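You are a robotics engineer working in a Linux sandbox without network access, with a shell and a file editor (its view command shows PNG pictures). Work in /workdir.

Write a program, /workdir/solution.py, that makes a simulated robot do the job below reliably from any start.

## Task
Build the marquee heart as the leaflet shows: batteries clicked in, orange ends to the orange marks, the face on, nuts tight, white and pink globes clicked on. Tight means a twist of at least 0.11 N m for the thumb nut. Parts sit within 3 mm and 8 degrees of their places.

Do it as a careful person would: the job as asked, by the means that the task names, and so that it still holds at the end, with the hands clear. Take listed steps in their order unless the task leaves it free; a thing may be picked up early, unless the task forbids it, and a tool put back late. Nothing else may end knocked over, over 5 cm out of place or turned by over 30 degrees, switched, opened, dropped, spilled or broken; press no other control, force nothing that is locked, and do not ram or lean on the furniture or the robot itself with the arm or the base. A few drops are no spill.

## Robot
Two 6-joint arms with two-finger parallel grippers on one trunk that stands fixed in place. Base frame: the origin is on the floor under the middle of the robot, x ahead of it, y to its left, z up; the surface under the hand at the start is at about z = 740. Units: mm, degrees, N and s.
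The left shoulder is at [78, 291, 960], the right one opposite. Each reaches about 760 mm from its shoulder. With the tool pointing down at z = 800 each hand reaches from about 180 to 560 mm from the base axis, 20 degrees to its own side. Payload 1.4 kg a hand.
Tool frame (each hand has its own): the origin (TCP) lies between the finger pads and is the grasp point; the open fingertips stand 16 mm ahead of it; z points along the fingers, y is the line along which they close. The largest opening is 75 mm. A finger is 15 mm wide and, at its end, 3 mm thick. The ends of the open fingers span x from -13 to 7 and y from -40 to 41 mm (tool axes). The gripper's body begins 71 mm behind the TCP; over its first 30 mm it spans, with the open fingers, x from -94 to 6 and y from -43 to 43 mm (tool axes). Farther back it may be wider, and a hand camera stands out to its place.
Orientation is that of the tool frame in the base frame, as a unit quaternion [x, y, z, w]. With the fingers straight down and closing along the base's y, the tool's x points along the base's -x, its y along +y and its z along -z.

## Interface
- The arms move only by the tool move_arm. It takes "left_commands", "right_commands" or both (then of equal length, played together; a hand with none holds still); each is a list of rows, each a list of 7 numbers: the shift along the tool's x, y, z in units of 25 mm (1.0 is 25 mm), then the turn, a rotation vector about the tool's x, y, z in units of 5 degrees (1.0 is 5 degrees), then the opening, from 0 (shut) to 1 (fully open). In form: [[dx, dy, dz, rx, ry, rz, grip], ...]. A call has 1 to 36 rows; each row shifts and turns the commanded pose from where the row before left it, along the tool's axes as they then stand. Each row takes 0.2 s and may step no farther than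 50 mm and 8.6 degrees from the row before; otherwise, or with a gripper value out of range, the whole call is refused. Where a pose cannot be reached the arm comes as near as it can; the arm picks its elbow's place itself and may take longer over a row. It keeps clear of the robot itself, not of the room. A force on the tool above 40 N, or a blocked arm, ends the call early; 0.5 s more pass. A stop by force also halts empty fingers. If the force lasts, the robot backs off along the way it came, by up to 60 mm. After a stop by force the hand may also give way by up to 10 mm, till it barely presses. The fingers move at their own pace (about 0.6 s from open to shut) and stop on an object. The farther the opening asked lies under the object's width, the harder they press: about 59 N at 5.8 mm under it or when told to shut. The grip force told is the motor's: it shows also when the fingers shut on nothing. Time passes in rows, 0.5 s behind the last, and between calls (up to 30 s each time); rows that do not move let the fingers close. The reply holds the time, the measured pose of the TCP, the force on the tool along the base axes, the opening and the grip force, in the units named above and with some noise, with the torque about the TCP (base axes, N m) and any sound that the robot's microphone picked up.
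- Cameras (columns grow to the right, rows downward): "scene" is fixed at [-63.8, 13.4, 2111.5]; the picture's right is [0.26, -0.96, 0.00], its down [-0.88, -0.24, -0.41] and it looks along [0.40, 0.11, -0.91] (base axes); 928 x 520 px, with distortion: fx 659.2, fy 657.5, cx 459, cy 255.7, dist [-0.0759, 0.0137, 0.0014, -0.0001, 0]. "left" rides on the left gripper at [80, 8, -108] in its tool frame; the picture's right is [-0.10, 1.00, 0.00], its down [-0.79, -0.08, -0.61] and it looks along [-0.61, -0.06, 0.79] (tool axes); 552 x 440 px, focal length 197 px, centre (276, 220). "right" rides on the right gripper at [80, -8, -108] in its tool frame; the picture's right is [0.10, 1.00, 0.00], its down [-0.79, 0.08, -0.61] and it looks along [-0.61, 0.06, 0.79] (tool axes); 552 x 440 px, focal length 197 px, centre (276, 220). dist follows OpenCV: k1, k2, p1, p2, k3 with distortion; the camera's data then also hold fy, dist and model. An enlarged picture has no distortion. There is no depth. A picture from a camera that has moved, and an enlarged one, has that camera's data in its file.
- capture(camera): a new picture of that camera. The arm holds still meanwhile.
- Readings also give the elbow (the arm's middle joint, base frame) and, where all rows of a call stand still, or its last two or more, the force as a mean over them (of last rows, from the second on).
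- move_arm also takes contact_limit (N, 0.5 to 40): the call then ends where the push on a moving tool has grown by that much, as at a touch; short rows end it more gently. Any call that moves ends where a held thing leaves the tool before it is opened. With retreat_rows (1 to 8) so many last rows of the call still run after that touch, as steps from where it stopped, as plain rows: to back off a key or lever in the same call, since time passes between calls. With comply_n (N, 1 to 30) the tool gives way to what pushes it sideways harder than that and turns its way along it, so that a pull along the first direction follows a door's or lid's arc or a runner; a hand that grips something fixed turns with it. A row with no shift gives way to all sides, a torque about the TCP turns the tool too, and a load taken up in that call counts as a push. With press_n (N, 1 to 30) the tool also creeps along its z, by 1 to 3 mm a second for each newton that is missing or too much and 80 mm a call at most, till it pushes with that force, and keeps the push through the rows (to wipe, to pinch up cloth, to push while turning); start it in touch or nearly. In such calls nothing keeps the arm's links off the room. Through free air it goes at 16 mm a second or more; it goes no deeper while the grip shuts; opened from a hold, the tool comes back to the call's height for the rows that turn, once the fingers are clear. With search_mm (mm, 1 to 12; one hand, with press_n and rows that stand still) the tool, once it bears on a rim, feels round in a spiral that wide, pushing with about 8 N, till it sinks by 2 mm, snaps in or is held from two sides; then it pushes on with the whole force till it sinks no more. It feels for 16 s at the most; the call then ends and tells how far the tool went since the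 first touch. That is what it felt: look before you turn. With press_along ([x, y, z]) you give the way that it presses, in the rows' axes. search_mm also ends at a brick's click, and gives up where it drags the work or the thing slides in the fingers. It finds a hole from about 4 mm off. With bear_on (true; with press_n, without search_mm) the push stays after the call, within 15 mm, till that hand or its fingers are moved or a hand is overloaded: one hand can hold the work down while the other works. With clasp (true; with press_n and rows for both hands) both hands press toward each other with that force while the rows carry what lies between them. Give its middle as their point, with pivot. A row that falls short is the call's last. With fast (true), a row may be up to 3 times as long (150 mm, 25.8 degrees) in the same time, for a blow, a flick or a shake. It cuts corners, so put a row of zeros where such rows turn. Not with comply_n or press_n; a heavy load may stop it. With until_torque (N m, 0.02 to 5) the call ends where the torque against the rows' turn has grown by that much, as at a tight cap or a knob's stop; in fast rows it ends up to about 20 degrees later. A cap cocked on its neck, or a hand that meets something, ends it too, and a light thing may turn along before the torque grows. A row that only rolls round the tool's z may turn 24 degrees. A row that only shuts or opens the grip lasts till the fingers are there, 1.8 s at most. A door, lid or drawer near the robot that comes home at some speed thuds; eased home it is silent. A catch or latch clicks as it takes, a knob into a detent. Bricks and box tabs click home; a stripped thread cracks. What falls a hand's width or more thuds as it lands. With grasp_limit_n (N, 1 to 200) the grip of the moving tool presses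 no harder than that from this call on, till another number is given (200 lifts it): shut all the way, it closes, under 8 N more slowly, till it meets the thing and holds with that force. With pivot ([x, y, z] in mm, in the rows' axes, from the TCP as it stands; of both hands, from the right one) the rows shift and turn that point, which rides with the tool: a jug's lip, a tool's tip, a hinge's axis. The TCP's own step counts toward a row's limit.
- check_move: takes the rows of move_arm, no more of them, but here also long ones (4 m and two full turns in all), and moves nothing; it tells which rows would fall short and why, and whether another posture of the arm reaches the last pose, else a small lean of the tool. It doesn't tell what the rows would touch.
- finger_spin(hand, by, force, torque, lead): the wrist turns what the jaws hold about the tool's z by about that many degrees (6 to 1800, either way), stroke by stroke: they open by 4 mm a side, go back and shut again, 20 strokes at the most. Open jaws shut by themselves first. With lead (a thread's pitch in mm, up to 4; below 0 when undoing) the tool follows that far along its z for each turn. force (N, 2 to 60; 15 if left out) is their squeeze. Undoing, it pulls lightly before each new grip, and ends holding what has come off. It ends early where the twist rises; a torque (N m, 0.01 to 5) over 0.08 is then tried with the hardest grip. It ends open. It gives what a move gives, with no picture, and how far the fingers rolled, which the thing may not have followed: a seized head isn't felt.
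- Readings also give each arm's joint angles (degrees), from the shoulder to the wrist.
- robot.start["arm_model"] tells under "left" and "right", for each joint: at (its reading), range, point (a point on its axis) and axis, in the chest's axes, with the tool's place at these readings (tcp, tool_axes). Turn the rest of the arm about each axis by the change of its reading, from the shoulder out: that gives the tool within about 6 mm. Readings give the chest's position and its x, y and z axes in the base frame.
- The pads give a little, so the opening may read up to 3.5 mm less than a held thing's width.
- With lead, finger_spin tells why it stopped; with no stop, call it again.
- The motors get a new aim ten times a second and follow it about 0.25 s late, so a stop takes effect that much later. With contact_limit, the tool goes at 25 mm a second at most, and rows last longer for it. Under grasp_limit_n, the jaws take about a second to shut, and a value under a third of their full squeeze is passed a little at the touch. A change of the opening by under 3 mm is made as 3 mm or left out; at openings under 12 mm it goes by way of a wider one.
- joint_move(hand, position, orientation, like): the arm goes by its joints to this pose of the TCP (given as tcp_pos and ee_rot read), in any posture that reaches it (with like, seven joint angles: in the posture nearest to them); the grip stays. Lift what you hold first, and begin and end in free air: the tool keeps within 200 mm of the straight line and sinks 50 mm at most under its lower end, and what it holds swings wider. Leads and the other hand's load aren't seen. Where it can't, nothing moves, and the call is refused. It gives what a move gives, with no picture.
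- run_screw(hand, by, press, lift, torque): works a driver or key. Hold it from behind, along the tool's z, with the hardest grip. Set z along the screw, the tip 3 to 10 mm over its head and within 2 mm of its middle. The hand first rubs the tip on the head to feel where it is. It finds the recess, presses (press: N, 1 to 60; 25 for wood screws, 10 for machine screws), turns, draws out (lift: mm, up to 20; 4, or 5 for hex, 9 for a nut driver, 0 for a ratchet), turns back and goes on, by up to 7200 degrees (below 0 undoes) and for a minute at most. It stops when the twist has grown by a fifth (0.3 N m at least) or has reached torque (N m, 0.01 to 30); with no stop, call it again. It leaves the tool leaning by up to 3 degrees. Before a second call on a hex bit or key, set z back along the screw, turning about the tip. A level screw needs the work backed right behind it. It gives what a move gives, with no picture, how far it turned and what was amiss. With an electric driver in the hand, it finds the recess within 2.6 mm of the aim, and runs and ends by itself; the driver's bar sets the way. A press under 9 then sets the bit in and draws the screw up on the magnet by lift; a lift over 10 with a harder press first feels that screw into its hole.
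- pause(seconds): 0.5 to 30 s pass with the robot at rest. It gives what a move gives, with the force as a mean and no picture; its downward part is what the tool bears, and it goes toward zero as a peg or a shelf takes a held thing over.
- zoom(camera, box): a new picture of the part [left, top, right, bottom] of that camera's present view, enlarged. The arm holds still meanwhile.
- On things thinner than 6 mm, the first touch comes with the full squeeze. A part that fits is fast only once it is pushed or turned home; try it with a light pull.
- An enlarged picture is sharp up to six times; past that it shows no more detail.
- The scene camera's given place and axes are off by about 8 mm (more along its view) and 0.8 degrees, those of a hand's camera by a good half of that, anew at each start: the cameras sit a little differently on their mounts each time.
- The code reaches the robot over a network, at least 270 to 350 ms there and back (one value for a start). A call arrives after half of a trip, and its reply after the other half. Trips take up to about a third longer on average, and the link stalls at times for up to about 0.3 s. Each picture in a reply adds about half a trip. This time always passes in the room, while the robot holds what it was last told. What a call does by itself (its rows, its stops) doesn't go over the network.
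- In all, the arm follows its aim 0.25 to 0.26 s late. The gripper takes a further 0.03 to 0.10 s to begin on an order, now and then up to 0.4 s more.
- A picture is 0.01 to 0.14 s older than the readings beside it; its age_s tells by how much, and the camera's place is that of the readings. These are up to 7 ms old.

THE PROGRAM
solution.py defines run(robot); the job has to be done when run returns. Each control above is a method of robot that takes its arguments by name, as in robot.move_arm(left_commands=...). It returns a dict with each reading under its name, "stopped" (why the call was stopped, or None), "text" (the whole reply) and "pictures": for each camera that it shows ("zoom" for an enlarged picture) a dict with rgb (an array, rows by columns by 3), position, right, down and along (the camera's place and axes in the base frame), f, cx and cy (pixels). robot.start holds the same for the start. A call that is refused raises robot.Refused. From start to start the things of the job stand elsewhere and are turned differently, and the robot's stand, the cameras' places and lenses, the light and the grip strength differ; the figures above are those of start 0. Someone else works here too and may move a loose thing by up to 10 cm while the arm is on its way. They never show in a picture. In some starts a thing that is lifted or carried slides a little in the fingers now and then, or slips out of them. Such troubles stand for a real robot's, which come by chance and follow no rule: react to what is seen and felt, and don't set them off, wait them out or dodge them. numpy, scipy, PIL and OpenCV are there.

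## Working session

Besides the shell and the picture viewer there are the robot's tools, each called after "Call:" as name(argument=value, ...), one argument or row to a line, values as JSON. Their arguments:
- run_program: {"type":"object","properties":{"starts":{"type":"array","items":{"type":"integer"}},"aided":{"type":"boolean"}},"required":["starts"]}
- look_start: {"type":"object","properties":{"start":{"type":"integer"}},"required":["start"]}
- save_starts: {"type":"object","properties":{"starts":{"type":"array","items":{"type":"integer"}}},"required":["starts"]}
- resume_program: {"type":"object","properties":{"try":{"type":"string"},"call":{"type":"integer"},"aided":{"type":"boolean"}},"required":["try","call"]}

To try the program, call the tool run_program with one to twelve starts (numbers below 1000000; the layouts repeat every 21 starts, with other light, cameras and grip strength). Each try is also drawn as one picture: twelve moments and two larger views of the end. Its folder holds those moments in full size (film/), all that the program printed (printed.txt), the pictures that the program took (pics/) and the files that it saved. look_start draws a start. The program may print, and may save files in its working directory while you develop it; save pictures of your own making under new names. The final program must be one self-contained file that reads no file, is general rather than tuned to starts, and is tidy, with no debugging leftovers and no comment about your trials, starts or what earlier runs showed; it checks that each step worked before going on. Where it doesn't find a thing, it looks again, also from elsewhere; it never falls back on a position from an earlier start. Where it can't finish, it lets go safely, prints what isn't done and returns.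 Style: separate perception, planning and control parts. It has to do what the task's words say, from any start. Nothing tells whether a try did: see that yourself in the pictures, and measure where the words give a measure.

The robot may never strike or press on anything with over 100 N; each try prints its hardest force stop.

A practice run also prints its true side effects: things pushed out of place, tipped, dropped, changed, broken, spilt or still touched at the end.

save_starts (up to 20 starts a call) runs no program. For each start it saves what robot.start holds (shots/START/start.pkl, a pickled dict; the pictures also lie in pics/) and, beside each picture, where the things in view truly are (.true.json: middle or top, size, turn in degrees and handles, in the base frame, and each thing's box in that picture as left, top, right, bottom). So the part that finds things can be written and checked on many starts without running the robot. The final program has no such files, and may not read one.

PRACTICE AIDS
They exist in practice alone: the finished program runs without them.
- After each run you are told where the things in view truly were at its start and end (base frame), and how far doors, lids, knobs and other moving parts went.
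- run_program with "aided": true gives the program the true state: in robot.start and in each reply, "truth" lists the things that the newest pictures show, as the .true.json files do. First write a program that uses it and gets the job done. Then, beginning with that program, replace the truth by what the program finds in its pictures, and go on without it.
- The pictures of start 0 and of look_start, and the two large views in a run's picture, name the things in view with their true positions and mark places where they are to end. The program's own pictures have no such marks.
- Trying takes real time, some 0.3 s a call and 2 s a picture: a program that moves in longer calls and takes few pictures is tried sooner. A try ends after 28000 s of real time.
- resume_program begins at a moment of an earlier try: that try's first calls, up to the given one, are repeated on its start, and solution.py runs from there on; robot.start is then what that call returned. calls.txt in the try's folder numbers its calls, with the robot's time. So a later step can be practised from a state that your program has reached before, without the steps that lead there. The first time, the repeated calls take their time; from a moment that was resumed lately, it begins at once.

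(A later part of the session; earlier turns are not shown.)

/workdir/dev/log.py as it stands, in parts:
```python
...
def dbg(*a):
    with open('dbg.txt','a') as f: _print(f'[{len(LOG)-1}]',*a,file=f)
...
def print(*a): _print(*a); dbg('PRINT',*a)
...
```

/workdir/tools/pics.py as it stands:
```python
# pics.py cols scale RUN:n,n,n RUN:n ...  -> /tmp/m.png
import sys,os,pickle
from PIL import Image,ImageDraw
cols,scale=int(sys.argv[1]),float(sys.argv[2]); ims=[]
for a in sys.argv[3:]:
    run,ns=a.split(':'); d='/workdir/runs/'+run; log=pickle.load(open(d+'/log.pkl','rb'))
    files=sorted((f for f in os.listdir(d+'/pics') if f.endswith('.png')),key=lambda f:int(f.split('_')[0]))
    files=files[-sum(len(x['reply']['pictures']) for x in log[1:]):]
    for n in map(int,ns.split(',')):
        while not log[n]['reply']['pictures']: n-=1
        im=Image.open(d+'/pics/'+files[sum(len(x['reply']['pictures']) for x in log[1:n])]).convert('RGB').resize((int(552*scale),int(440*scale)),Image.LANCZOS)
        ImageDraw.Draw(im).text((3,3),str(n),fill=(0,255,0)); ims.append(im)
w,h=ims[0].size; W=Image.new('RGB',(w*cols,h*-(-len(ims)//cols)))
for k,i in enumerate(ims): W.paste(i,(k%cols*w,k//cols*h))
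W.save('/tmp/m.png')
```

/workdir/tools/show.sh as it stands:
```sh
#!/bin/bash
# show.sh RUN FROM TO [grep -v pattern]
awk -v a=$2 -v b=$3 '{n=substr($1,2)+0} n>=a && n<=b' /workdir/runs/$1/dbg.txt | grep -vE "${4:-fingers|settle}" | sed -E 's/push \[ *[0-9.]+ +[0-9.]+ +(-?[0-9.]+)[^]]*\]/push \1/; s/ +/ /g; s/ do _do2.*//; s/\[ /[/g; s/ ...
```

View /tmp/m.png

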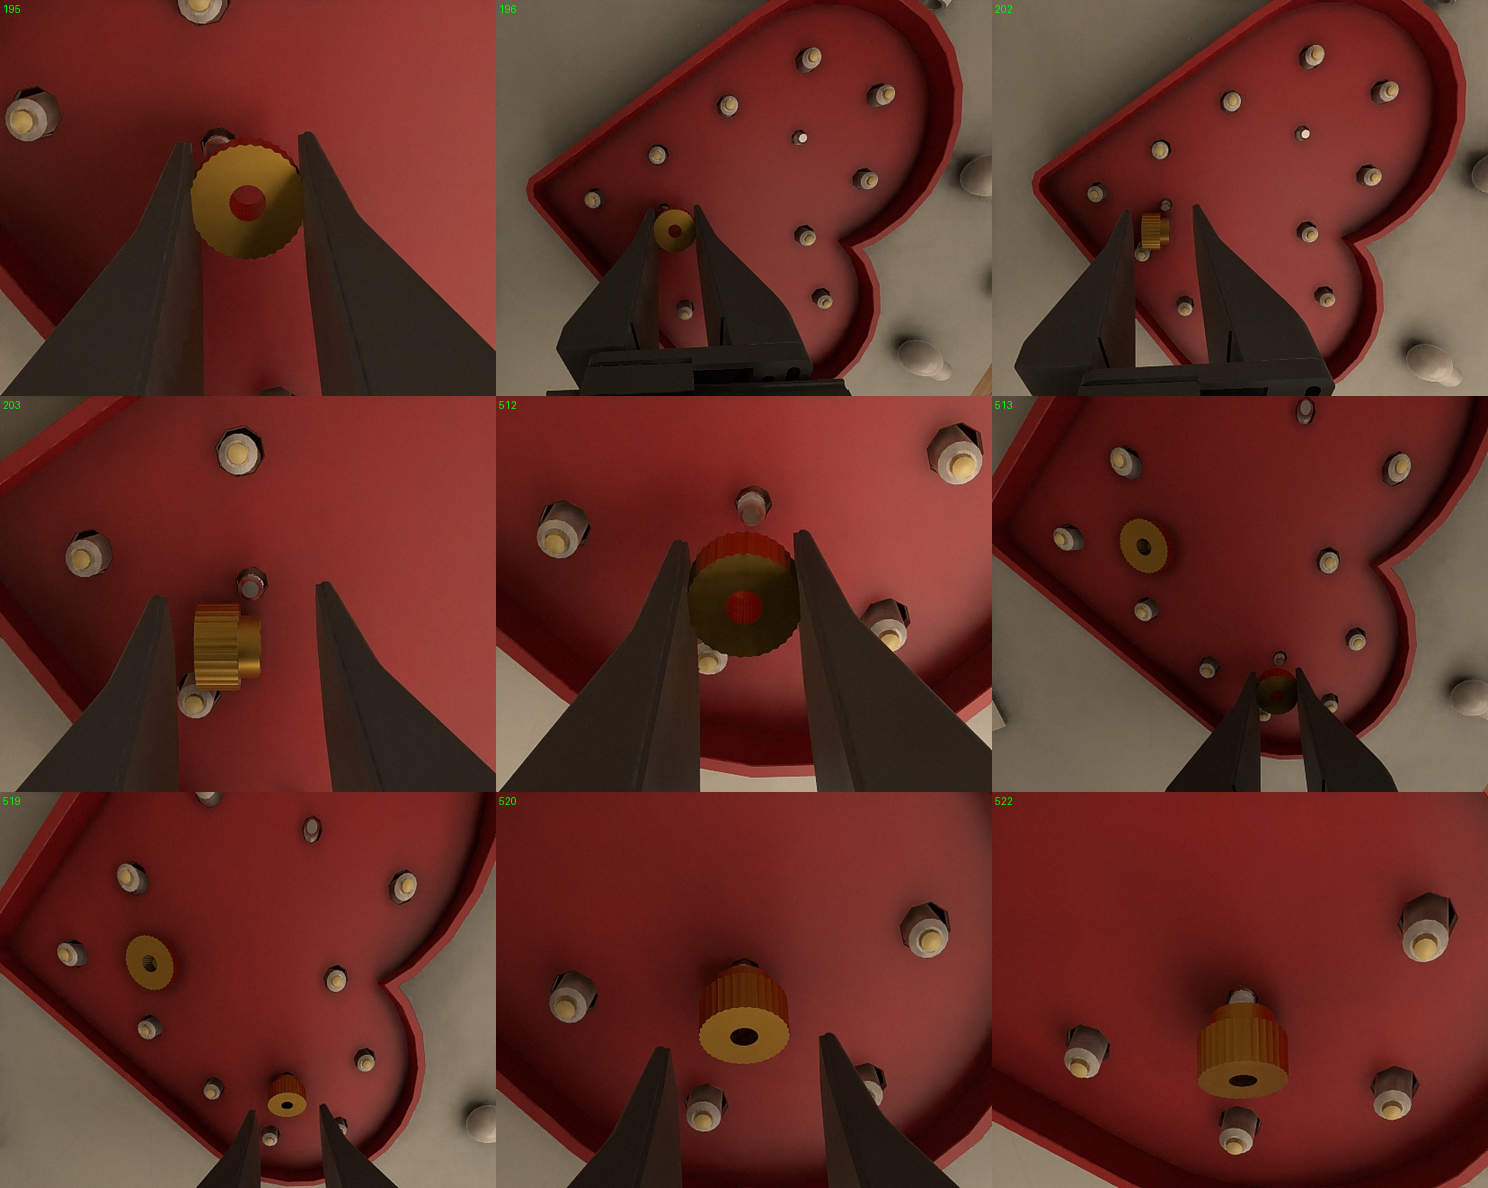

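```bash
cd /workdir && cat > tools/nutseat.py <<'E'
import glob,re,sys,numpy as np
num=lambda s:np.array(re.findall(r'-?\d+\.?\d*',s),float)
for d in sorted(sum((glob.glob(f'/workdir/runs/{b}_*') for b in sys.argv[1:]),[])):
    L=open(d+'/dbg.txt').read().split('\n'); step=''; out=[]; gl=[]
    for i,l in enumerate(L):
        if '=====' in l: step=l.split('=====')[1].split('call')[0].strip()
        if ' offset ' in l and 'push' in L[i-1]:
            o=num(l.split('offset')[1])
            if 'nut' in step and 'fingers' in L[i+1]:
                res=[x for x in L[i+1:i+6] if 'inspect' in x or 'FAILED' in x]
                m=[x for x in L[i-12:i] if 'measure heart' in x][-1]
                out.append(f"{o[0]:.0f},{o[1]:.0f},{o[2]:.1f}(z{num(m.split('heart')[1])[2]:.1f})"+('X' if any('FAILED' in x for x in res) else f">{num(res[0].split('inspect')[1])[2]:.1f}"))
            if 'globe' in step: gl.append(o[2])
    print(d[-3:],*out,'| globes',np.round(np.percentile(gl,[10,50,90]),1) if gl else '')
E
python tools/nutseat.py 021 023
```

```text
210 -2,-1,4.5(z-1.4)>3.3 -0,1,5.3(z-0.8)>4.8 | globes 
211 -1,0,3.2(z-0.4)>4.0 0,1,5.1(z-0.6)>4.0 -0,-0,3.5(z-0.5)>3.4 | globes [-0.2  0.6  1.2]
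212 -0,1,5.3(z-0.8)>4.5 0,1,3.5(z-0.3)>0.3 -1,1,6.9(z-0.4)>5.3 | globes [0.3 0.8 1.1]
213 -1,0,5.1(z-0.7)>4.4 -0,-0,2.7(z-0.4)>4.8 -1,-1,5.2(z-0.3)>5.4 | globes [0.5 1.6 7.1]
215 -0,-1,4.3(z-1.2)>4.1 1,-1,2.8(z-0.9)>3.3 0,-1,2.0(z-0.2)>4.6 | globes [-0.2  1.1  5.7]
216 | globes 
217 -0,-1,3.9(z-0.5)>4.6 0,2,4.7(z-0.3)>4.7 | globes 
219 -0,-0,2.6(z-0.5)>3.5 0,-1,3.5(z-1.0)>4.4 1,0,3.6(z0.0)>4.2 | globes [0.2 0.9 1.6]
221 -1,0,4.5(z-0.4)>4.3 -0,-1,4.6(z-0.4)>3.6 | globes 
223 0,1,4.7(z-0.5)>3.9 -1,0,4.0(z-1.0)>4.4 1,-0,4.0(z-0.6)>4.2 | globes [0.4 0.7 2.8]
224 -0,0,5.5(z-0.3)>4.7 -1,-1,3.3(z-0.0)>3.9 -0,-1,5.4(z-0.4)>5.5 | globes [0.2 0.8 1.1]
227 -0,-0,6.3(z0.1)>5.6 -1,-1,4.1(z1.2)>5.3 -0,2,4.5(z-0.6)X -0,-2,3.6(z-0.2)>4.8 | globes [0.4 0.8 1.1]
315 1,-0,4.4(z-1.4)X -0,-0,4.4(z-1.4)>3.1 0,0,4.7(z-2.0)X | globes 
318 -0,-0,4.1(z0.2)>4.2 -1,-1,4.5(z-0.1)>5.6 -0,1,3.2(z-0.1)>4.2 | globes [0.  0.7 1. ]
319 -0,-1,3.1(z-0.1)>4.0 -1,-0,4.6(z-0.3)>4.6 -1,-1,4.8(z-0.6)>4.7 | globes [0.4 0.8 1.6]
321 0,0,3.4(z0.0)>4.3 0,-1,4.4(z-0.6)>4.1 -1,-1,5.5(z-0.4)>5.1 | globes [0.4 0.7 1.4]
322 1,-0,2.3(z-0.6)>3.7 0,0,4.0(z-1.0)>4.5 -2,1,5.1(z-0.6)>5.2 | globes [0.  0.6 1. ]
326 2,2,5.0(z-0.1)>3.8 -0,0,4.2(z-0.3)>3.8 -2,1,6.0(z-0.3)>5.7 | globes [0.3 0.6 1.7]
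330 -2,-0,5.7(z0.0)>5.1 -0,-0,5.1(z-0.2)>4.5 -0,-1,5.4(z-0.5)>5.4 | globes [0.2 0.9 1.7]
331 0,0,2.5(z0.7)>1.5 -1,-1,2.9(z0.1)>3.8 0,-0,2.6(z-0.8)>2.9 | globes [0.  0.3 1.1]
332 2,-0,3.1(z-0.2)>2.9 -1,0,4.0(z0.0)>3.7 -1,-1,5.4(z-0.5)>5.6 | globes [1.  1.4 1.8]
333 0,0,3.5(z0.0)>4.1 -0,-0,4.5(z-0.5)>3.7 -0,1,3.8(z-0.2)>4.1 | globes [0.1 1.6 4.2]
334 -1,1,5.3(z0.1)>4.3 0,-0,5.4(z-0.8)>4.7 -1,0,4.4(z-0.4)>3.9 | globes [0.4 0.9 1.4]
335 -0,0,2.3(z0.4)>3.1 -0,0,3.5(z-0.4)>3.8 -1,-2,5.5(z-0.5)>5.4 | globes [0.5 1.1 1.7]
```

```bash
cd /workdir && W=140 tools/show.sh 023_start315 524 700 'fingers|settle|offset|push|measure|plan' | head -50
```

```text
[524] refresh nut True [531.2 248.4 780.6] ax [.01 -.01 -1.] q.50 2 
[526] refresh nut True [528.7 247.5 782.] ax [-1. -.02 .01] q.51 3 
[528] refresh nut False [528.7 247.5 782.] ax [-1. -.02 .01] q.51 3 
[571] SEARCH nut (array([528.67, 247.49, 782.03]), 2) [[528.0, 250.0, 779.0], [333.0, 22.0, 751.0]]
[574] refresh nut True [530.8 248.1 779.2] ax [0. -.01 -1.] q.52 1 
[576] refresh nut True [528.1 249.1 783.4] ax [.88 .48 -.03] q.56 2 
[578] refresh nut False [528.1 249.1 783.4] ax [.88 .48 -.03] q.56 2 
[621] SEARCH nut (array([528.12, 249.09, 783.38]), 3) [[528.0, 250.0, 779.0], [333.0, 22.0, 751.0]]
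[624] refresh nut True [528.8 248.7 782.3] ax [.86 .51 -.01] q.70 1 
[626] refresh nut False [528.8 248.7 782.3] ax [.86 .51 -.01] q.70 1 
[669] SEARCH nut (array([528.84, 248.67, 782.35]), 4) [[528.0, 250.0, 779.0], [333.0, 22.0, 751.0]]
[672] refresh nut True [334.8 18.3 749.9] ax [0. -0. 1.] q.95 1 
[674] refresh nut True [334.4 19.5 751.] ax [0. .01 1.] q.96 2 
[679] hold [2.9 1.3 15.5] ax [.44 .03 -0.9] q.82 n156 
[681] hold [1.6 1.3 17.9] ax [.02 .03 -1.] q.85 n145 
[689] hold [0. 1.2 18.3] ax [.01 .04 -1.] q.84 n139 
[697] hold [-1. 1.1 19.5] ax [-0. .04 -1.] q.95 n138 
```

```bash
cd /workdir && grep -E "=====|stock" runs/023_start333/dbg.txt | cut -c1-700 | sed -E 's/np.float64//g' | (head -1; tail -3); W=140 tools/show.sh 023_start333 900 1300 'fingers|settle|offset|push|measure|hold' | sed -n '/white globe 6/,$p' | head -36
```

```text
[81] stock [array([1., 0., 0.]), array([1., 0., 0.])] [('b', 345, -24, 757, 0.0, 0.96), ('b', 344, -68, 755, -0.0, 0.92), ('n', 270, -116, 752, 1.0, 0.96), ('n', 357, -297, 748, 1.0, 0.94), ('n', 288, -213, 751, 1.0, 0.94), ('w', 581, -97, 753, 0.0, 0.94), ('w', 662, -213, 753, -0.0, 0.93), ('w', 520, -320, 758, 0.5, 0.89), ('w', 554, -18, 752, 0.0, 0.87), ('w', 566, 193, 755, -0.5, 0.83), ('w', 370, 276, 753, 0.2, 0.78), ('p', 625, -164, 753, -0.0, 0.97), ('p', 385, -209, 759, 0.1, 0.96), ('p', 452, -298, 751, 0.2, 0.96), ('p', 486, -217, 761, 0.0, 0.95), ('p', 348, -135, 761, 0.1, 0.89), ('p', 578, 80, 752, -0.0, 0.87)]
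[1173] ===== white globe 6 call 1173 t 2330.2
[1176] refresh white globe False [570.2 -33.6 754.6] ax [.94 .23 .25] q.53 0 true [566.0, -31.0, 751.0] tilt 76 yaw -63.0
[1180] SEARCH white globe (array([57.19, -33.58, 754.64]), 2) [[563.0, -33.0, 752.0]]
[1218] SEARCH white globe () [[563.0, -33.0, 752.0]]
[1218] plan white globe R pick [559.5 -36.6 765.3] ax [.28 0.2 -.94] place [375.9 -322.2 765.8] ax [.33 .09 -.94] rest az 0
[1220] refresh white globe True [562.3 -32.7 752.6] ax [.35 .75 -.57] q.88 1 true [566.0, -31.0, 751.0] tilt 76 yaw -63.0
[1220] plan white globe R pick [560.1 -36.7 765.9] ax [.21 .23 -.95] place [375.8 -321.6 765.9] ax [.31 .04 -.95] rest az -1
[1222] refresh white globe False [562.3 -32.7 752.6] ax [.35 .75 -.57] q.88 1 true [566.0, -31.0, 751.0] tilt 76 yaw -63.0
[1266] SEARCH white globe (array([562.33, -32.7 , 752.59]), 3) [[570.0, -31.0, 759.0]]
```

```bash
cd /workdir && W=140 tools/show.sh 023_start318 76 96 'offset|push|measure'; python tools/pics.py 3 0.8 023_start318:$(ls runs/023_start318/pics | grep -E '^0*(8[0-9]|9[0-5])_.*png' | sed -E 's/^0*//; s/_.*//' | paste -sd,)
```

```text
[79] stock [array([1., 0., 0.]), array([1., 0., 0.])] [('b', 380, -22, 753, 0.0, .96), ('b', 380, 21, 757, 0.0, .86), ('n', 323, -176, 750, 
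[79] plan pink globe L pick [693. 45.6 760.7] ax [0.6 -.54 -.59] place [415.4 320.6 760.3] ax [.43 .69 -.59] rest az 0
[81] refresh pink globe True [698.6 39.9 752.6] ax [-.91 -.34 .24] q.99 1 true [706.0, 39.0, 752.0] tilt 75 yaw 19.0
[81] plan pink globe L pick [692.2 45.7 760.2] ax [0.6 -.54 -.59] place [415.4 320.6 760.1] ax [.43 .69 -.59] rest az 0
[83] refresh pink globe True [698.6 39.5 752.7] ax [-.91 -.33 .25] q.94 2 true [706.0, 39.0, 752.0] tilt 75 yaw 19.0
[87] settle [-1.92 .97 -4.] [.18 .51 .19]
[88] fingers 0 -> 0.0 23.0
[88] FAILED it isn't in the fingers < take bring_near persist prepare build run run <module> _run_code _run_module_as_main
[88] PRINT bringing far parts near: it isn't in the fingers
[89] fingers 0 -> 0.0 23.0
[90] fingers 35 -> 35.0 0.0
[93] SEARCH pink globe (array([698.87, 4.06, 754.]), 1) [[726.0, 6.0, 751.0], [628.0, -229.0, 752.0], [474.0, -62.0, 759.0], [616.0, 191.0, 
[95] refresh pink globe True [725.4 7.9 753.1] ax [.34 .91 .26] q.99 1 true [729.0, 2.0, 752.0] tilt 75 yaw 150.0
[95] FAILED no hand can get at it < hover bring_near persist prepare build run run <module> _run_code _run_module_as_main
[95] PRINT bringing far parts near: no hand can get at it
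[95] ===== battery 1 call 95 t 214.8
[95] plan battery L pick [374.4 22.5 769.6] ax [.26 -.09 -.96] place [454. 147.9 767.6] ax [0. -.26 -.97] last
```

View /tmp/m.png

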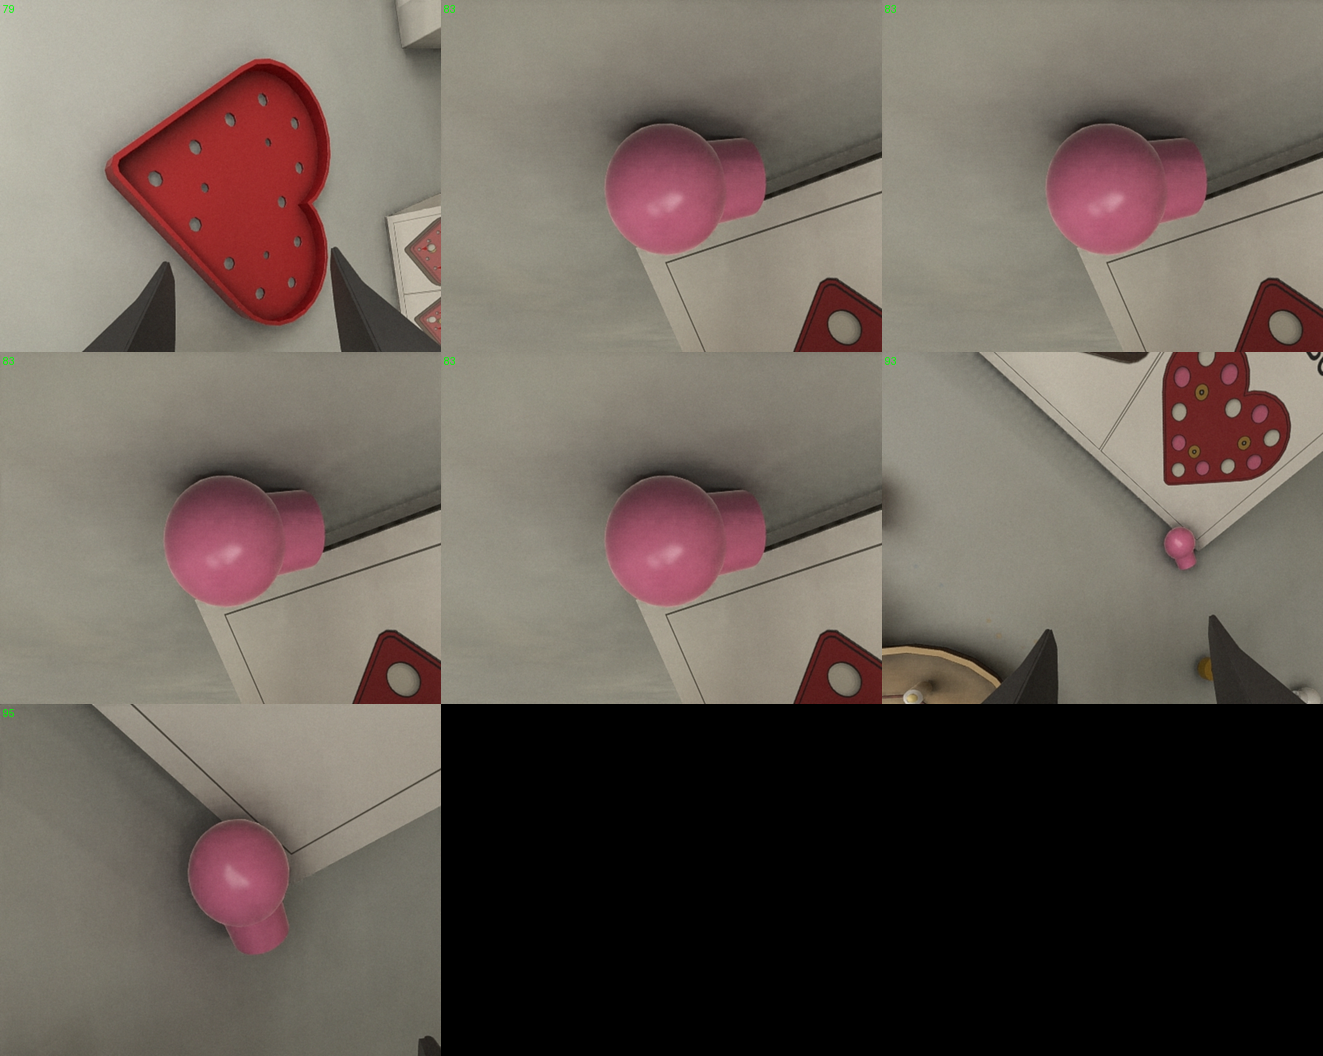

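```bash
cd /workdir && cat > tools/picks.py <<'E'
import glob,re,sys,pickle,numpy as np
np.set_printoptions(precision=1,suppress=True)
num=lambda s:np.array(re.findall(r'-?\d+\.?\d*',s),float)
R=[]
for d in sorted(sum((glob.glob(f'/workdir/runs/{b}_*') for b in sys.argv[1:]),[])):
    L=open(d+'/dbg.txt').read().split('\n'); G=pickle.load(open(d+'/log.pkl','rb'))
    for i,l in enumerate(L):
        if ' settle ' in l and 'refresh' in L[i-1] and 'True' in L[i-1]:
            n=int(l[1:l.index(']')]); mv=G[n]['move']; c=num(L[i-1].split('True')[1])[:3]; kind=L[i-1].split()[2]
            P=mv['pose']; pre=P[:3,:3].T@(c-P[:3,3]); Q=mv['goal']; plan=Q[:3,:3].T@(c-Q[:3,3])
            h=[x for x in L[i+1:i+3] if ' hold ' in x]; post=num(h[0].split('hold')[1])[:3] if h else np.full(3,np.nan)
            far=np.hypot(c[0]-78,c[1]-(291 if mv['hand']=='left' else -291))
            k=n; ms=[]
            while 'move' in G[k] and np.allclose(G[k]['move']['goal'],Q): ms.append(np.linalg.norm(G[k]['move']['miss'][:3])); k-=1
            R.append((far,d[-3:],n,kind,plan,pre,post,np.array(ms[::-1]),P[2,2]))
for lo,hi in((0,300),(300,450),(450,550),(550,620),(620,800)):
    S=[r for r in R if lo<=r[0]<hi]; e=np.array([r[6]-r[5] for r in S]); m=np.array([r[5]-r[4] for r in S])
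    print(lo,hi,len(S),'post-pre',np.nanmean(e,0),np.nanstd(e,0),'pre-plan',m.mean(0),m.std(0))
for r in sorted(R,key=lambda r:-r[0])[:12]: print(round(r[0]),*r[1:8],round(r[8],2))
print('worst'); 
for r in sorted(R,key=lambda r:-np.nan_to_num(np.linalg.norm((r[6]-r[4])[::2]),nan=99))[:16]: print(round(r[0]),*r[1:8],round(r[8],2))
E
python tools/picks.py 021 023; W=140 tools/show.sh 023_start333 700 1176 'fingers|settle|offset|push|measure|hold' | grep -E "=====|SEARCH|False|\[5[5-7][0-9.]+ -[1-3][0-9]" | head -30; python tools/pics.py 3 0.8 023_start333:1176,1220,1222
```

```text
0 300 103 post-pre [-0.6  0.   0.5] [1.  0.9 1.2] pre-plan [-0.1 -0.1  0.1] [1.1 0.7 1.5]
300 450 423 post-pre [-0.6  0.2  0.6] [1.2 1.1 1.2] pre-plan [-0.2 -0.1  0.3] [1.2 1.  1.1]
450 550 156 post-pre [-0.9  0.1  0.1] [1.4 1.  1.3] pre-plan [ 0.  -0.1  0.2] [1.  0.7 0.9]
550 620 49 post-pre [-0.7  0.2  0.7] [1.4 1.  1.4] pre-plan [ 0.  -0.   0.3] [1.5 0.7 1. ]
620 800 15 post-pre [-0.3 -0.5 -0.3] [1.2 1.1 1.6] pre-plan [0.7 0.1 0.5] [2.4 0.4 1.2]
700 315 89 white [ 1.   0.  11.5] [ 1.7  0.3 12.1] [ 0.2 -3.4  9.6] [1.6 0.9] -0.59
670 318 87 pink [ 1.   0.1 11.5] [-3.5  0.4 10.8] [nan nan nan] [4.1 3.1 4.5] -0.59
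659 315 173 nut [-0.   0.  10.5] [-0.4  0.1 11. ] [-0.6 -0.8  9.7] [0.6] -0.72
659 227 394 nut [ 1.  -0.  11.5] [ 6.2 -0.4 12. ] [ 6.4  0.5 11.9] [14.4  9.8  5.1] -0.63
658 210 156 nut [-0.  -0.  10.5] [-1.1 -0.3 10.1] [-0.6 -0.9  9.2] [6.5 1.2] -0.71
648 227 302 nut [ 0.  -0.  10.5] [-0.7  0.3 10.1] [-0.5  0.5  8.1] [2.8 2.2 0.9] -0.72
647 332 467 nut [ 0.  -0.  10.5] [ 4.  -0.4 12.3] [ 1.4 -0.7  9.9] [4.7 1.3 4.3] -0.71
641 322 700 white [-1.  -0.   8.5] [-0.4 -0.6  9.6] [-0.7 -0.6 10.1] [1.4] -0.7
636 332 749 white [-1.1 -0.   8.5] [-0.8  0.1  7.3] [-2.5 -0.5  9. ] [3.4 1.5 1.2] -0.71
636 227 1002 white [-0.9  0.   8.5] [-0.3  0.7  9.6] [-2.3  0.8 12.1] [3.7 1.4] -0.7
633 321 430 nut [-0.   0.1 10.5] [ 5.1  0.9 14.4] [nan nan nan] [6.8 6.4 6.5] -0.71
633 321 441 nut [ 0.   0.  10.5] [ 2.1  0.4 11.7] [ 2.9  0.4 10.5] [3.2 2.6 2.3] -0.71
worst
457 210 408 nut [-0.  -0.  10.5] [-0.2 -0.1  9.7] [nan nan nan] [0.8] -0.99
550 215 661 white [-1.   0.1  8.5] [-0.3 -0.5  9.6] [nan nan nan] [2.4 1.5] -0.88
371 227 1160 white [-1.   0.   8.5] [-12.   -9.   17.8] [nan nan nan] [16.9 16.6 16.7] -0.78
670 318 87 pink [ 1.   0.1 11.5] [-3.5  0.4 10.8] [nan nan nan] [4.1 3.1 4.5] -0.59
633 321 430 nut [-0.   0.1 10.5] [ 5.1  0.9 14.4] [nan nan nan] [6.8 6.4 6.5] -0.71
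201 326 182 nut [-0.1  0.  10.5] [-1.3 -0.7 18.9] [nan nan nan] [8.5 8.5] -0.99
201 326 481 nut [ 0.   0.  10.5] [ 0.1 -3.5 16.6] [nan nan nan] [8.2 7.1 7. ] -1.0
294 333 450 nut [ 0.   0.  10.5] [6.2 1.8 8.8] [nan nan nan] [8.4 8.2 6.7] -0.99
315 224 862 pink [-1.  -0.   8.5] [-11.9  -6.2  15. ] [-8.  -0.6 19.9] [11.6 13.  13.8] -0.74
318 321 1122 pink [-1.  -0.   8.5] [-4.4 -2.1 13.1] [-4.6 -0.8 15.1] [6.4 6. ] -0.74
561 326 699 white [-1.   0.   8.5] [-5.9 -2.6  9.2] [-7.5  0.3 11.9] [6.6 6.  5.6] -0.87
458 331 608 white [-1.   0.   8.5] [-0.7 -0.6 10.1] [-7.7 -0.4 10.6] [1.7] -0.93
313 326 717 white [-1.   0.   8.5] [-5.3  2.  10.1] [-5.7  0.2 12.9] [5. 5.] -0.79
322 326 1303 pink [-1.  -0.   8.5] [-3.5  0.4 11.9] [-4.7 -0.2 13.4] [4.  4.3 4.3] -0.79
300 330 871 pink [-1.   0.   8.5] [-4.9  1.8  9. ] [-6.9  1.2  9.5] [3.7 2.5 4.3] -0.86
338 321 710 white [-1.  -0.   8.5] [-5.3  0.6 12.8] [-4.1  0.3 13.6] [6.9 6.4 6.1] -0.74
[791] ===== white globe 1 call 791 t 1598.2
[794] refresh white globe True [562.3 -32.7 752.9] ax [-.89 -.39 .24] q.96 1 true [566.0, -31.0, 751.0] tilt 76 yaw -63.0
[794] plan white globe R pick [560.1 -34.7 764.] ax [.25 .11 -.96] place [377.1 -320.1 763.7] ax [.27 -.08 -.96] rest az 0
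[796] refresh white globe False [562.3 -32.7 752.9] ax [-.89 -.39 .24] q.96 1 true [566.0, -31.0, 751.0] tilt 76 yaw -63.0
[840] SEARCH white globe (array([562.29, -32.73, 752.86]), 1) [[581.0, -97.0, 753.0], [662.0, -213.0, 753.0], [520.0, -320.0, 758.0], [566.0
[894] ===== white globe 2 call 894 t 1793.6
[897] refresh white globe False [580.8 -97.1 752.7] ax [-.86 .51 .03] q.94 0 true [584.0, -98.0, 752.0] tilt 91 yaw 147.0
[941] SEARCH white globe (array([58.82, -97.13, 752.71]), 1) [[662.0, -213.0, 753.0], [520.0, -320.0, 758.0], [370.0, 276.0, 753.0], [591.0,
[989] ===== white globe 3 call 989 t 1967.7
[1047] ===== white globe 4 call 1047 t 2085.9
[1120] ===== white globe 5 call 1120 t 2222.5
[1173] ===== white globe 6 call 1173 t 2330.2
[1176] refresh white globe False [570.2 -33.6 754.6] ax [.94 .23 .25] q.53 0 true [566.0, -31.0, 751.0] tilt 76 yaw -63.0
```

View /tmp/m.png

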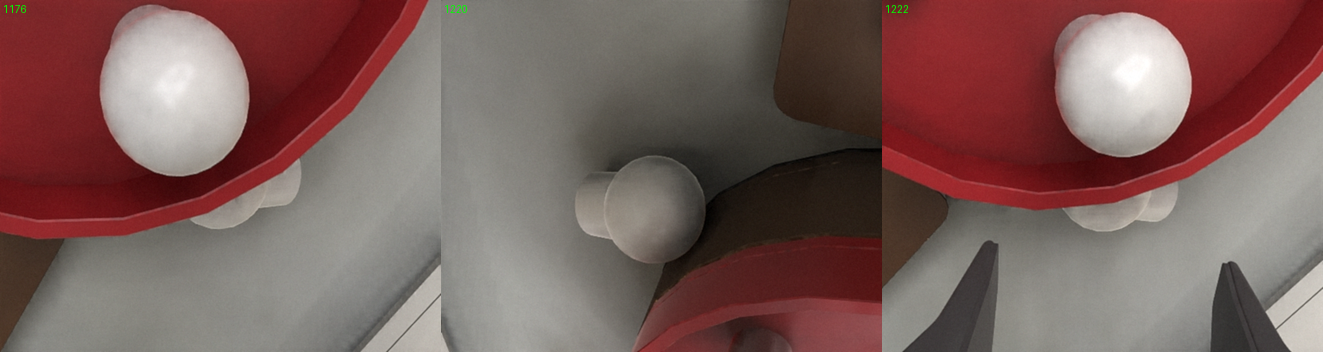

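```bash
cd /workdir; cat tools/q.py; for a in "023_start318 84 87" "023_start321 427 430" "021_start227 391 394" "023_start326 180 182" "023_start326 478 481" "023_start333 447 450" "023_start321 707 710" "023_start326 696 699"; do echo "== $a"; python tools/q.py $a | cut -c1-220; done
```

```text
import pickle,sys,numpy as np
np.set_printoptions(precision=1,suppress=True,linewidth=200)
L=pickle.load(open(f'/workdir/runs/{sys.argv[1]}/log.pkl','rb'))
known=('z of','mean force','_tcp_pos','_ee_rot','_ft_force','_wrist_torque','_grip_width','_grasp_force','_joint angles','_elbow','time','text','pictures','stopped','truth','chest position','chest axes')
for n in range(int(sys.argv[2]),int(sys.argv[3])+1):
    e=L[n]; r=e['reply']
    if e['name']!='move_arm': continue
    h='left' if 'left_commands' in e['args'] else 'right'; m=e.get('move')
    print(n,h[0],len(e['args'][h+'_commands']),r['time'],np.array(r[h+'_joint angles']),np.array(r[h+'_tcp_pos']).round(),np.array(r[h+'_ft_force']).round(),r[h+'_grip_width'],*(['aim',np.degrees(m['aim']).round(),'miss',m['miss'][:3].round()] if m else []),{k[:60]:str(v)[:80] for k,v in r.items() if not k.endswith(known)} or '')
== 023_start318 84 87
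84 l 4 194.0 [ 18.6  76.9   0.   39.2  10.4  71.5 -11.9] [696.  39. 792.] [0. 0. 2.] 45.9 aim [-19.  78.  38.  11. -18.  12.] miss [-0.  1.  2.] 
85 l 5 195.8 [ 18.9  80.1   0.   38.    8.2  72.  -11.8] [697.  37. 769.] [-4.  2.  2.] 45.9 aim [-19.  81.  37.   8. -18.  12.] miss [ 1. -0.  4.] 
86 l 2 197.0 [ 18.6  80.4   0.   37.7   8.5  71.5 -12.1] [698.  39. 768.] [ 6. -2. -1.] 45.9 aim [-18.  81.  37.   9. -19.  12.] miss [ 1. -0.  3.] 
87 l 2 198.2 [ 18.7  80.6   0.   38.3   8.4  71.9 -11.7] [695.  40. 761.] [-10.   3.   2.] 45.9 aim [-19.  81.  38.   8. -18.  12.] miss [-2.  1. -4.] 
== 023_start321 427 430
427 l 4 912.5 [40.8 66.6  0.  53.9 13.3 92.2  3.9] [ 552. -120.  794.] [-4.  2.  0.] 30.8 aim [-40.  68.  54.  12.   2.  -4.] miss [-1. -2.  5.] 
428 l 6 914.5 [41.  68.8  0.  55.3  9.3 92.2  4. ] [ 551. -122.  771.] [-1. -0.  2.] 30.8 aim [-41.  70.  55.   9.   2.  -4.] miss [-0. -1.  7.] 
429 l 2 915.8 [40.9 68.9  0.  55.2  9.3 92.3  4. ] [ 552. -121.  770.] [-5.  5.  1.] 30.8 aim [-41.  70.  54.  10.   2.  -4.] miss [ 0. -1.  6.] 
430 l 2 916.9 [40.9 68.9  0.  55.2  9.3 92.2  4. ] [ 552. -121.  771.] [-6.  5.  2.] 30.8 aim [-41.  70.  54.  10.   2.  -4.] miss [ 0. -1.  6.] 
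== 021_start227 391 394
391 r 5 776.6 [20.3 73.1  0.  44.1 10.  86.8 -3.7] [698. -57. 798.] [-2. -1.  1.] 30.7 aim [20. 74. 44. 10.  3. -4.] miss [4. 3. 9.] 
392 r 6 778.7 [20.3 75.9  0.  43.8  7.  87.  -3.8] [700. -57. 777.] [-1. -0.  1.] 30.7 aim [20. 77. 44.  7.  3. -4.] miss [ 6.  3. 13.] 
393 r 2 780.0 [20.3 76.1  0.  43.9  7.4 86.7 -3.9] [698. -58. 772.] [-1.  0.  2.] 30.7 aim [20. 77. 45.  8.  3. -4.] miss [4. 2. 9.] 
394 r 2 781.3 [20.3 76.4  0.  44.   7.6 86.9 -4. ] [696. -58. 768.] [-4. -1.  2.] 30.7 aim [20. 77. 45.  8.  3. -4.] miss [2. 1. 4.] 
== 023_start326 180 182
180 r 5 367.1 [  9.   11.5   0.  146.8  11.8  92.2  10.9] [ 274. -264.  769.] [ 0. -1.  1.] 31.5 aim [  9.  12. 147.  11.  -3.  11.] miss [-2.  1.  8.] {'right hand out of reach, approached as far as the arm can': "row 3
181 r 2 368.2 [  9.   11.5   0.  146.8  11.8  92.2  10.9] [ 274. -264.  769.] [ 0. -0.  2.] 31.5 aim [  9.  12. 147.  11.  -3.  11.] miss [-2.  1.  8.] {'right hand out of reach, approached as far as the arm can': "row 1
182 r 2 369.2 [  9.   11.5   0.  146.8  11.8  92.2  10.9] [ 274. -264.  769.] [ 0. -1.  1.] 31.5 aim [  9.  12. 147.  11.  -3.  11.] miss [-2.  1.  8.] {'right hand out of reach, approached as far as the arm can': "row 1
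== 023_start326 478 481
478 r 4 1011.3 [  8.3  14.1   0.  136.   28.6  90.8  11.3] [ 278. -262.  792.] [-0.  1.  2.] 32.5 aim [  7.  16. 137.  26.  -0.  10.] miss [-1.  4.  7.] 
479 r 6 1013.4 [  8.3  19.1   0.  137.4  22.2  90.8  11.4] [ 278. -262.  767.] [-0.  1.  2.] 32.5 aim [  7.  21. 139.  20.  -0.  10.] miss [0. 4. 7.] 
480 r 2 1014.6 [  8.2  19.2   0.  137.5  22.   90.8  11.2] [ 278. -262.  767.] [0. 1. 2.] 32.5 aim [  7.  21. 139.  20.  -0.  10.] miss [0. 4. 6.] 
481 r 2 1015.9 [  8.1  19.2   0.  137.5  22.   90.8  11.2] [ 278. -262.  767.] [-0.  1.  0.] 32.5 aim [  7.  21. 139.  20.  -0.  10.] miss [0. 4. 6.] 
== 023_start333 447 450
447 l 4 969.6 [ 19.9  27.7   0.  121.6  31.2  82.6  81.2] [330. 133. 781.] [0. 0. 1.] 30.7 aim [-21.  27. 123.  30.  -8. -83.] miss [ 6.  5. -4.] 
448 l 5 971.5 [ 20.   31.7   0.  122.5  26.1  82.9  81.3] [331. 134. 756.] [1. 1. 3.] 30.7 aim [-21.  31. 124.  25.  -7. -83.] miss [ 6.  5. -3.] 
449 l 2 972.7 [ 20.1  31.6   0.  122.6  26.1  82.9  81.3] [331. 133. 757.] [ 4. -0. -2.] 30.7 aim [-21.  30. 125.  25.  -7. -83.] miss [ 6.  5. -2.] 
450 l 2 974.0 [ 20.2  31.4   0.  122.9  26.   82.9  81.4] [329. 133. 757.] [ 3. -0. -2.] 30.7 aim [-21.  30. 125.  25.  -7. -83.] miss [ 5.  4. -2.] 
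== 023_start321 707 710
707 l 4 1465.5 [-41.   45.2   0.  109.4  37.2  51.6  75.2] [391. 406. 778.] [ 0. -1.  1.] 34.6 aim [ 41.  46. 110.  37. -39. -75.] miss [-0. -1. -0.] 
708 l 5 1467.3 [-41.1  48.6   0.  108.9  34.4  51.3  74.9] [391. 407. 760.] [-2. -2.  7.] 34.6 aim [ 41.  50. 109.  33. -39. -75.] miss [1. 0. 7.] 
709 l 2 1468.5 [-41.   48.6   0.  108.9  34.2  51.3  75.1] [392. 406. 760.] [-1.  1.  7.] 34.6 aim [ 41.  50. 109.  33. -38. -75.] miss [1. 0. 6.] 
710 l 2 1469.7 [-40.9  48.6   0.  108.9  34.3  51.3  74.9] [391. 406. 760.] [-0. -0.  7.] 34.6 aim [ 41.  50. 109.  33. -38. -75.] miss [1. 0. 6.] 
== 023_start326 696 699
696 l 3 1449.2 [ 34.   62.5   0.   56.3  32.6 101.7  15.7] [549.  -4. 787.] [ 6. -4.  1.] 35.3 aim [-34.  65.  53.  34.  12. -16.] miss [-1.  5. -0.] 
697 l 5 1451.1 [ 34.   64.7   0.   57.9  29.3 101.1  15.4] [546.  -3. 760.] [-3.  2.  1.] 35.3 aim [-34.  67.  55.  31.  11. -15.] miss [-5.  4. -1.] 
698 l 2 1452.3 [ 34.   64.7   0.   57.9  29.1 101.6  15.6] [547.  -3. 760.] [ 0. -0.  1.] 35.3 aim [-34.  67.  55.  31.  12. -16.] miss [-4.  5. -1.] 
699 l 2 1453.5 [ 34.   64.9   0.   57.5  29.4 101.2  15.5] [547.  -4. 760.] [-5.  3.  1.] 35.3 aim [-34.  67.  55.  31.  11. -16.] miss [-4.  4. -2.] 
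```

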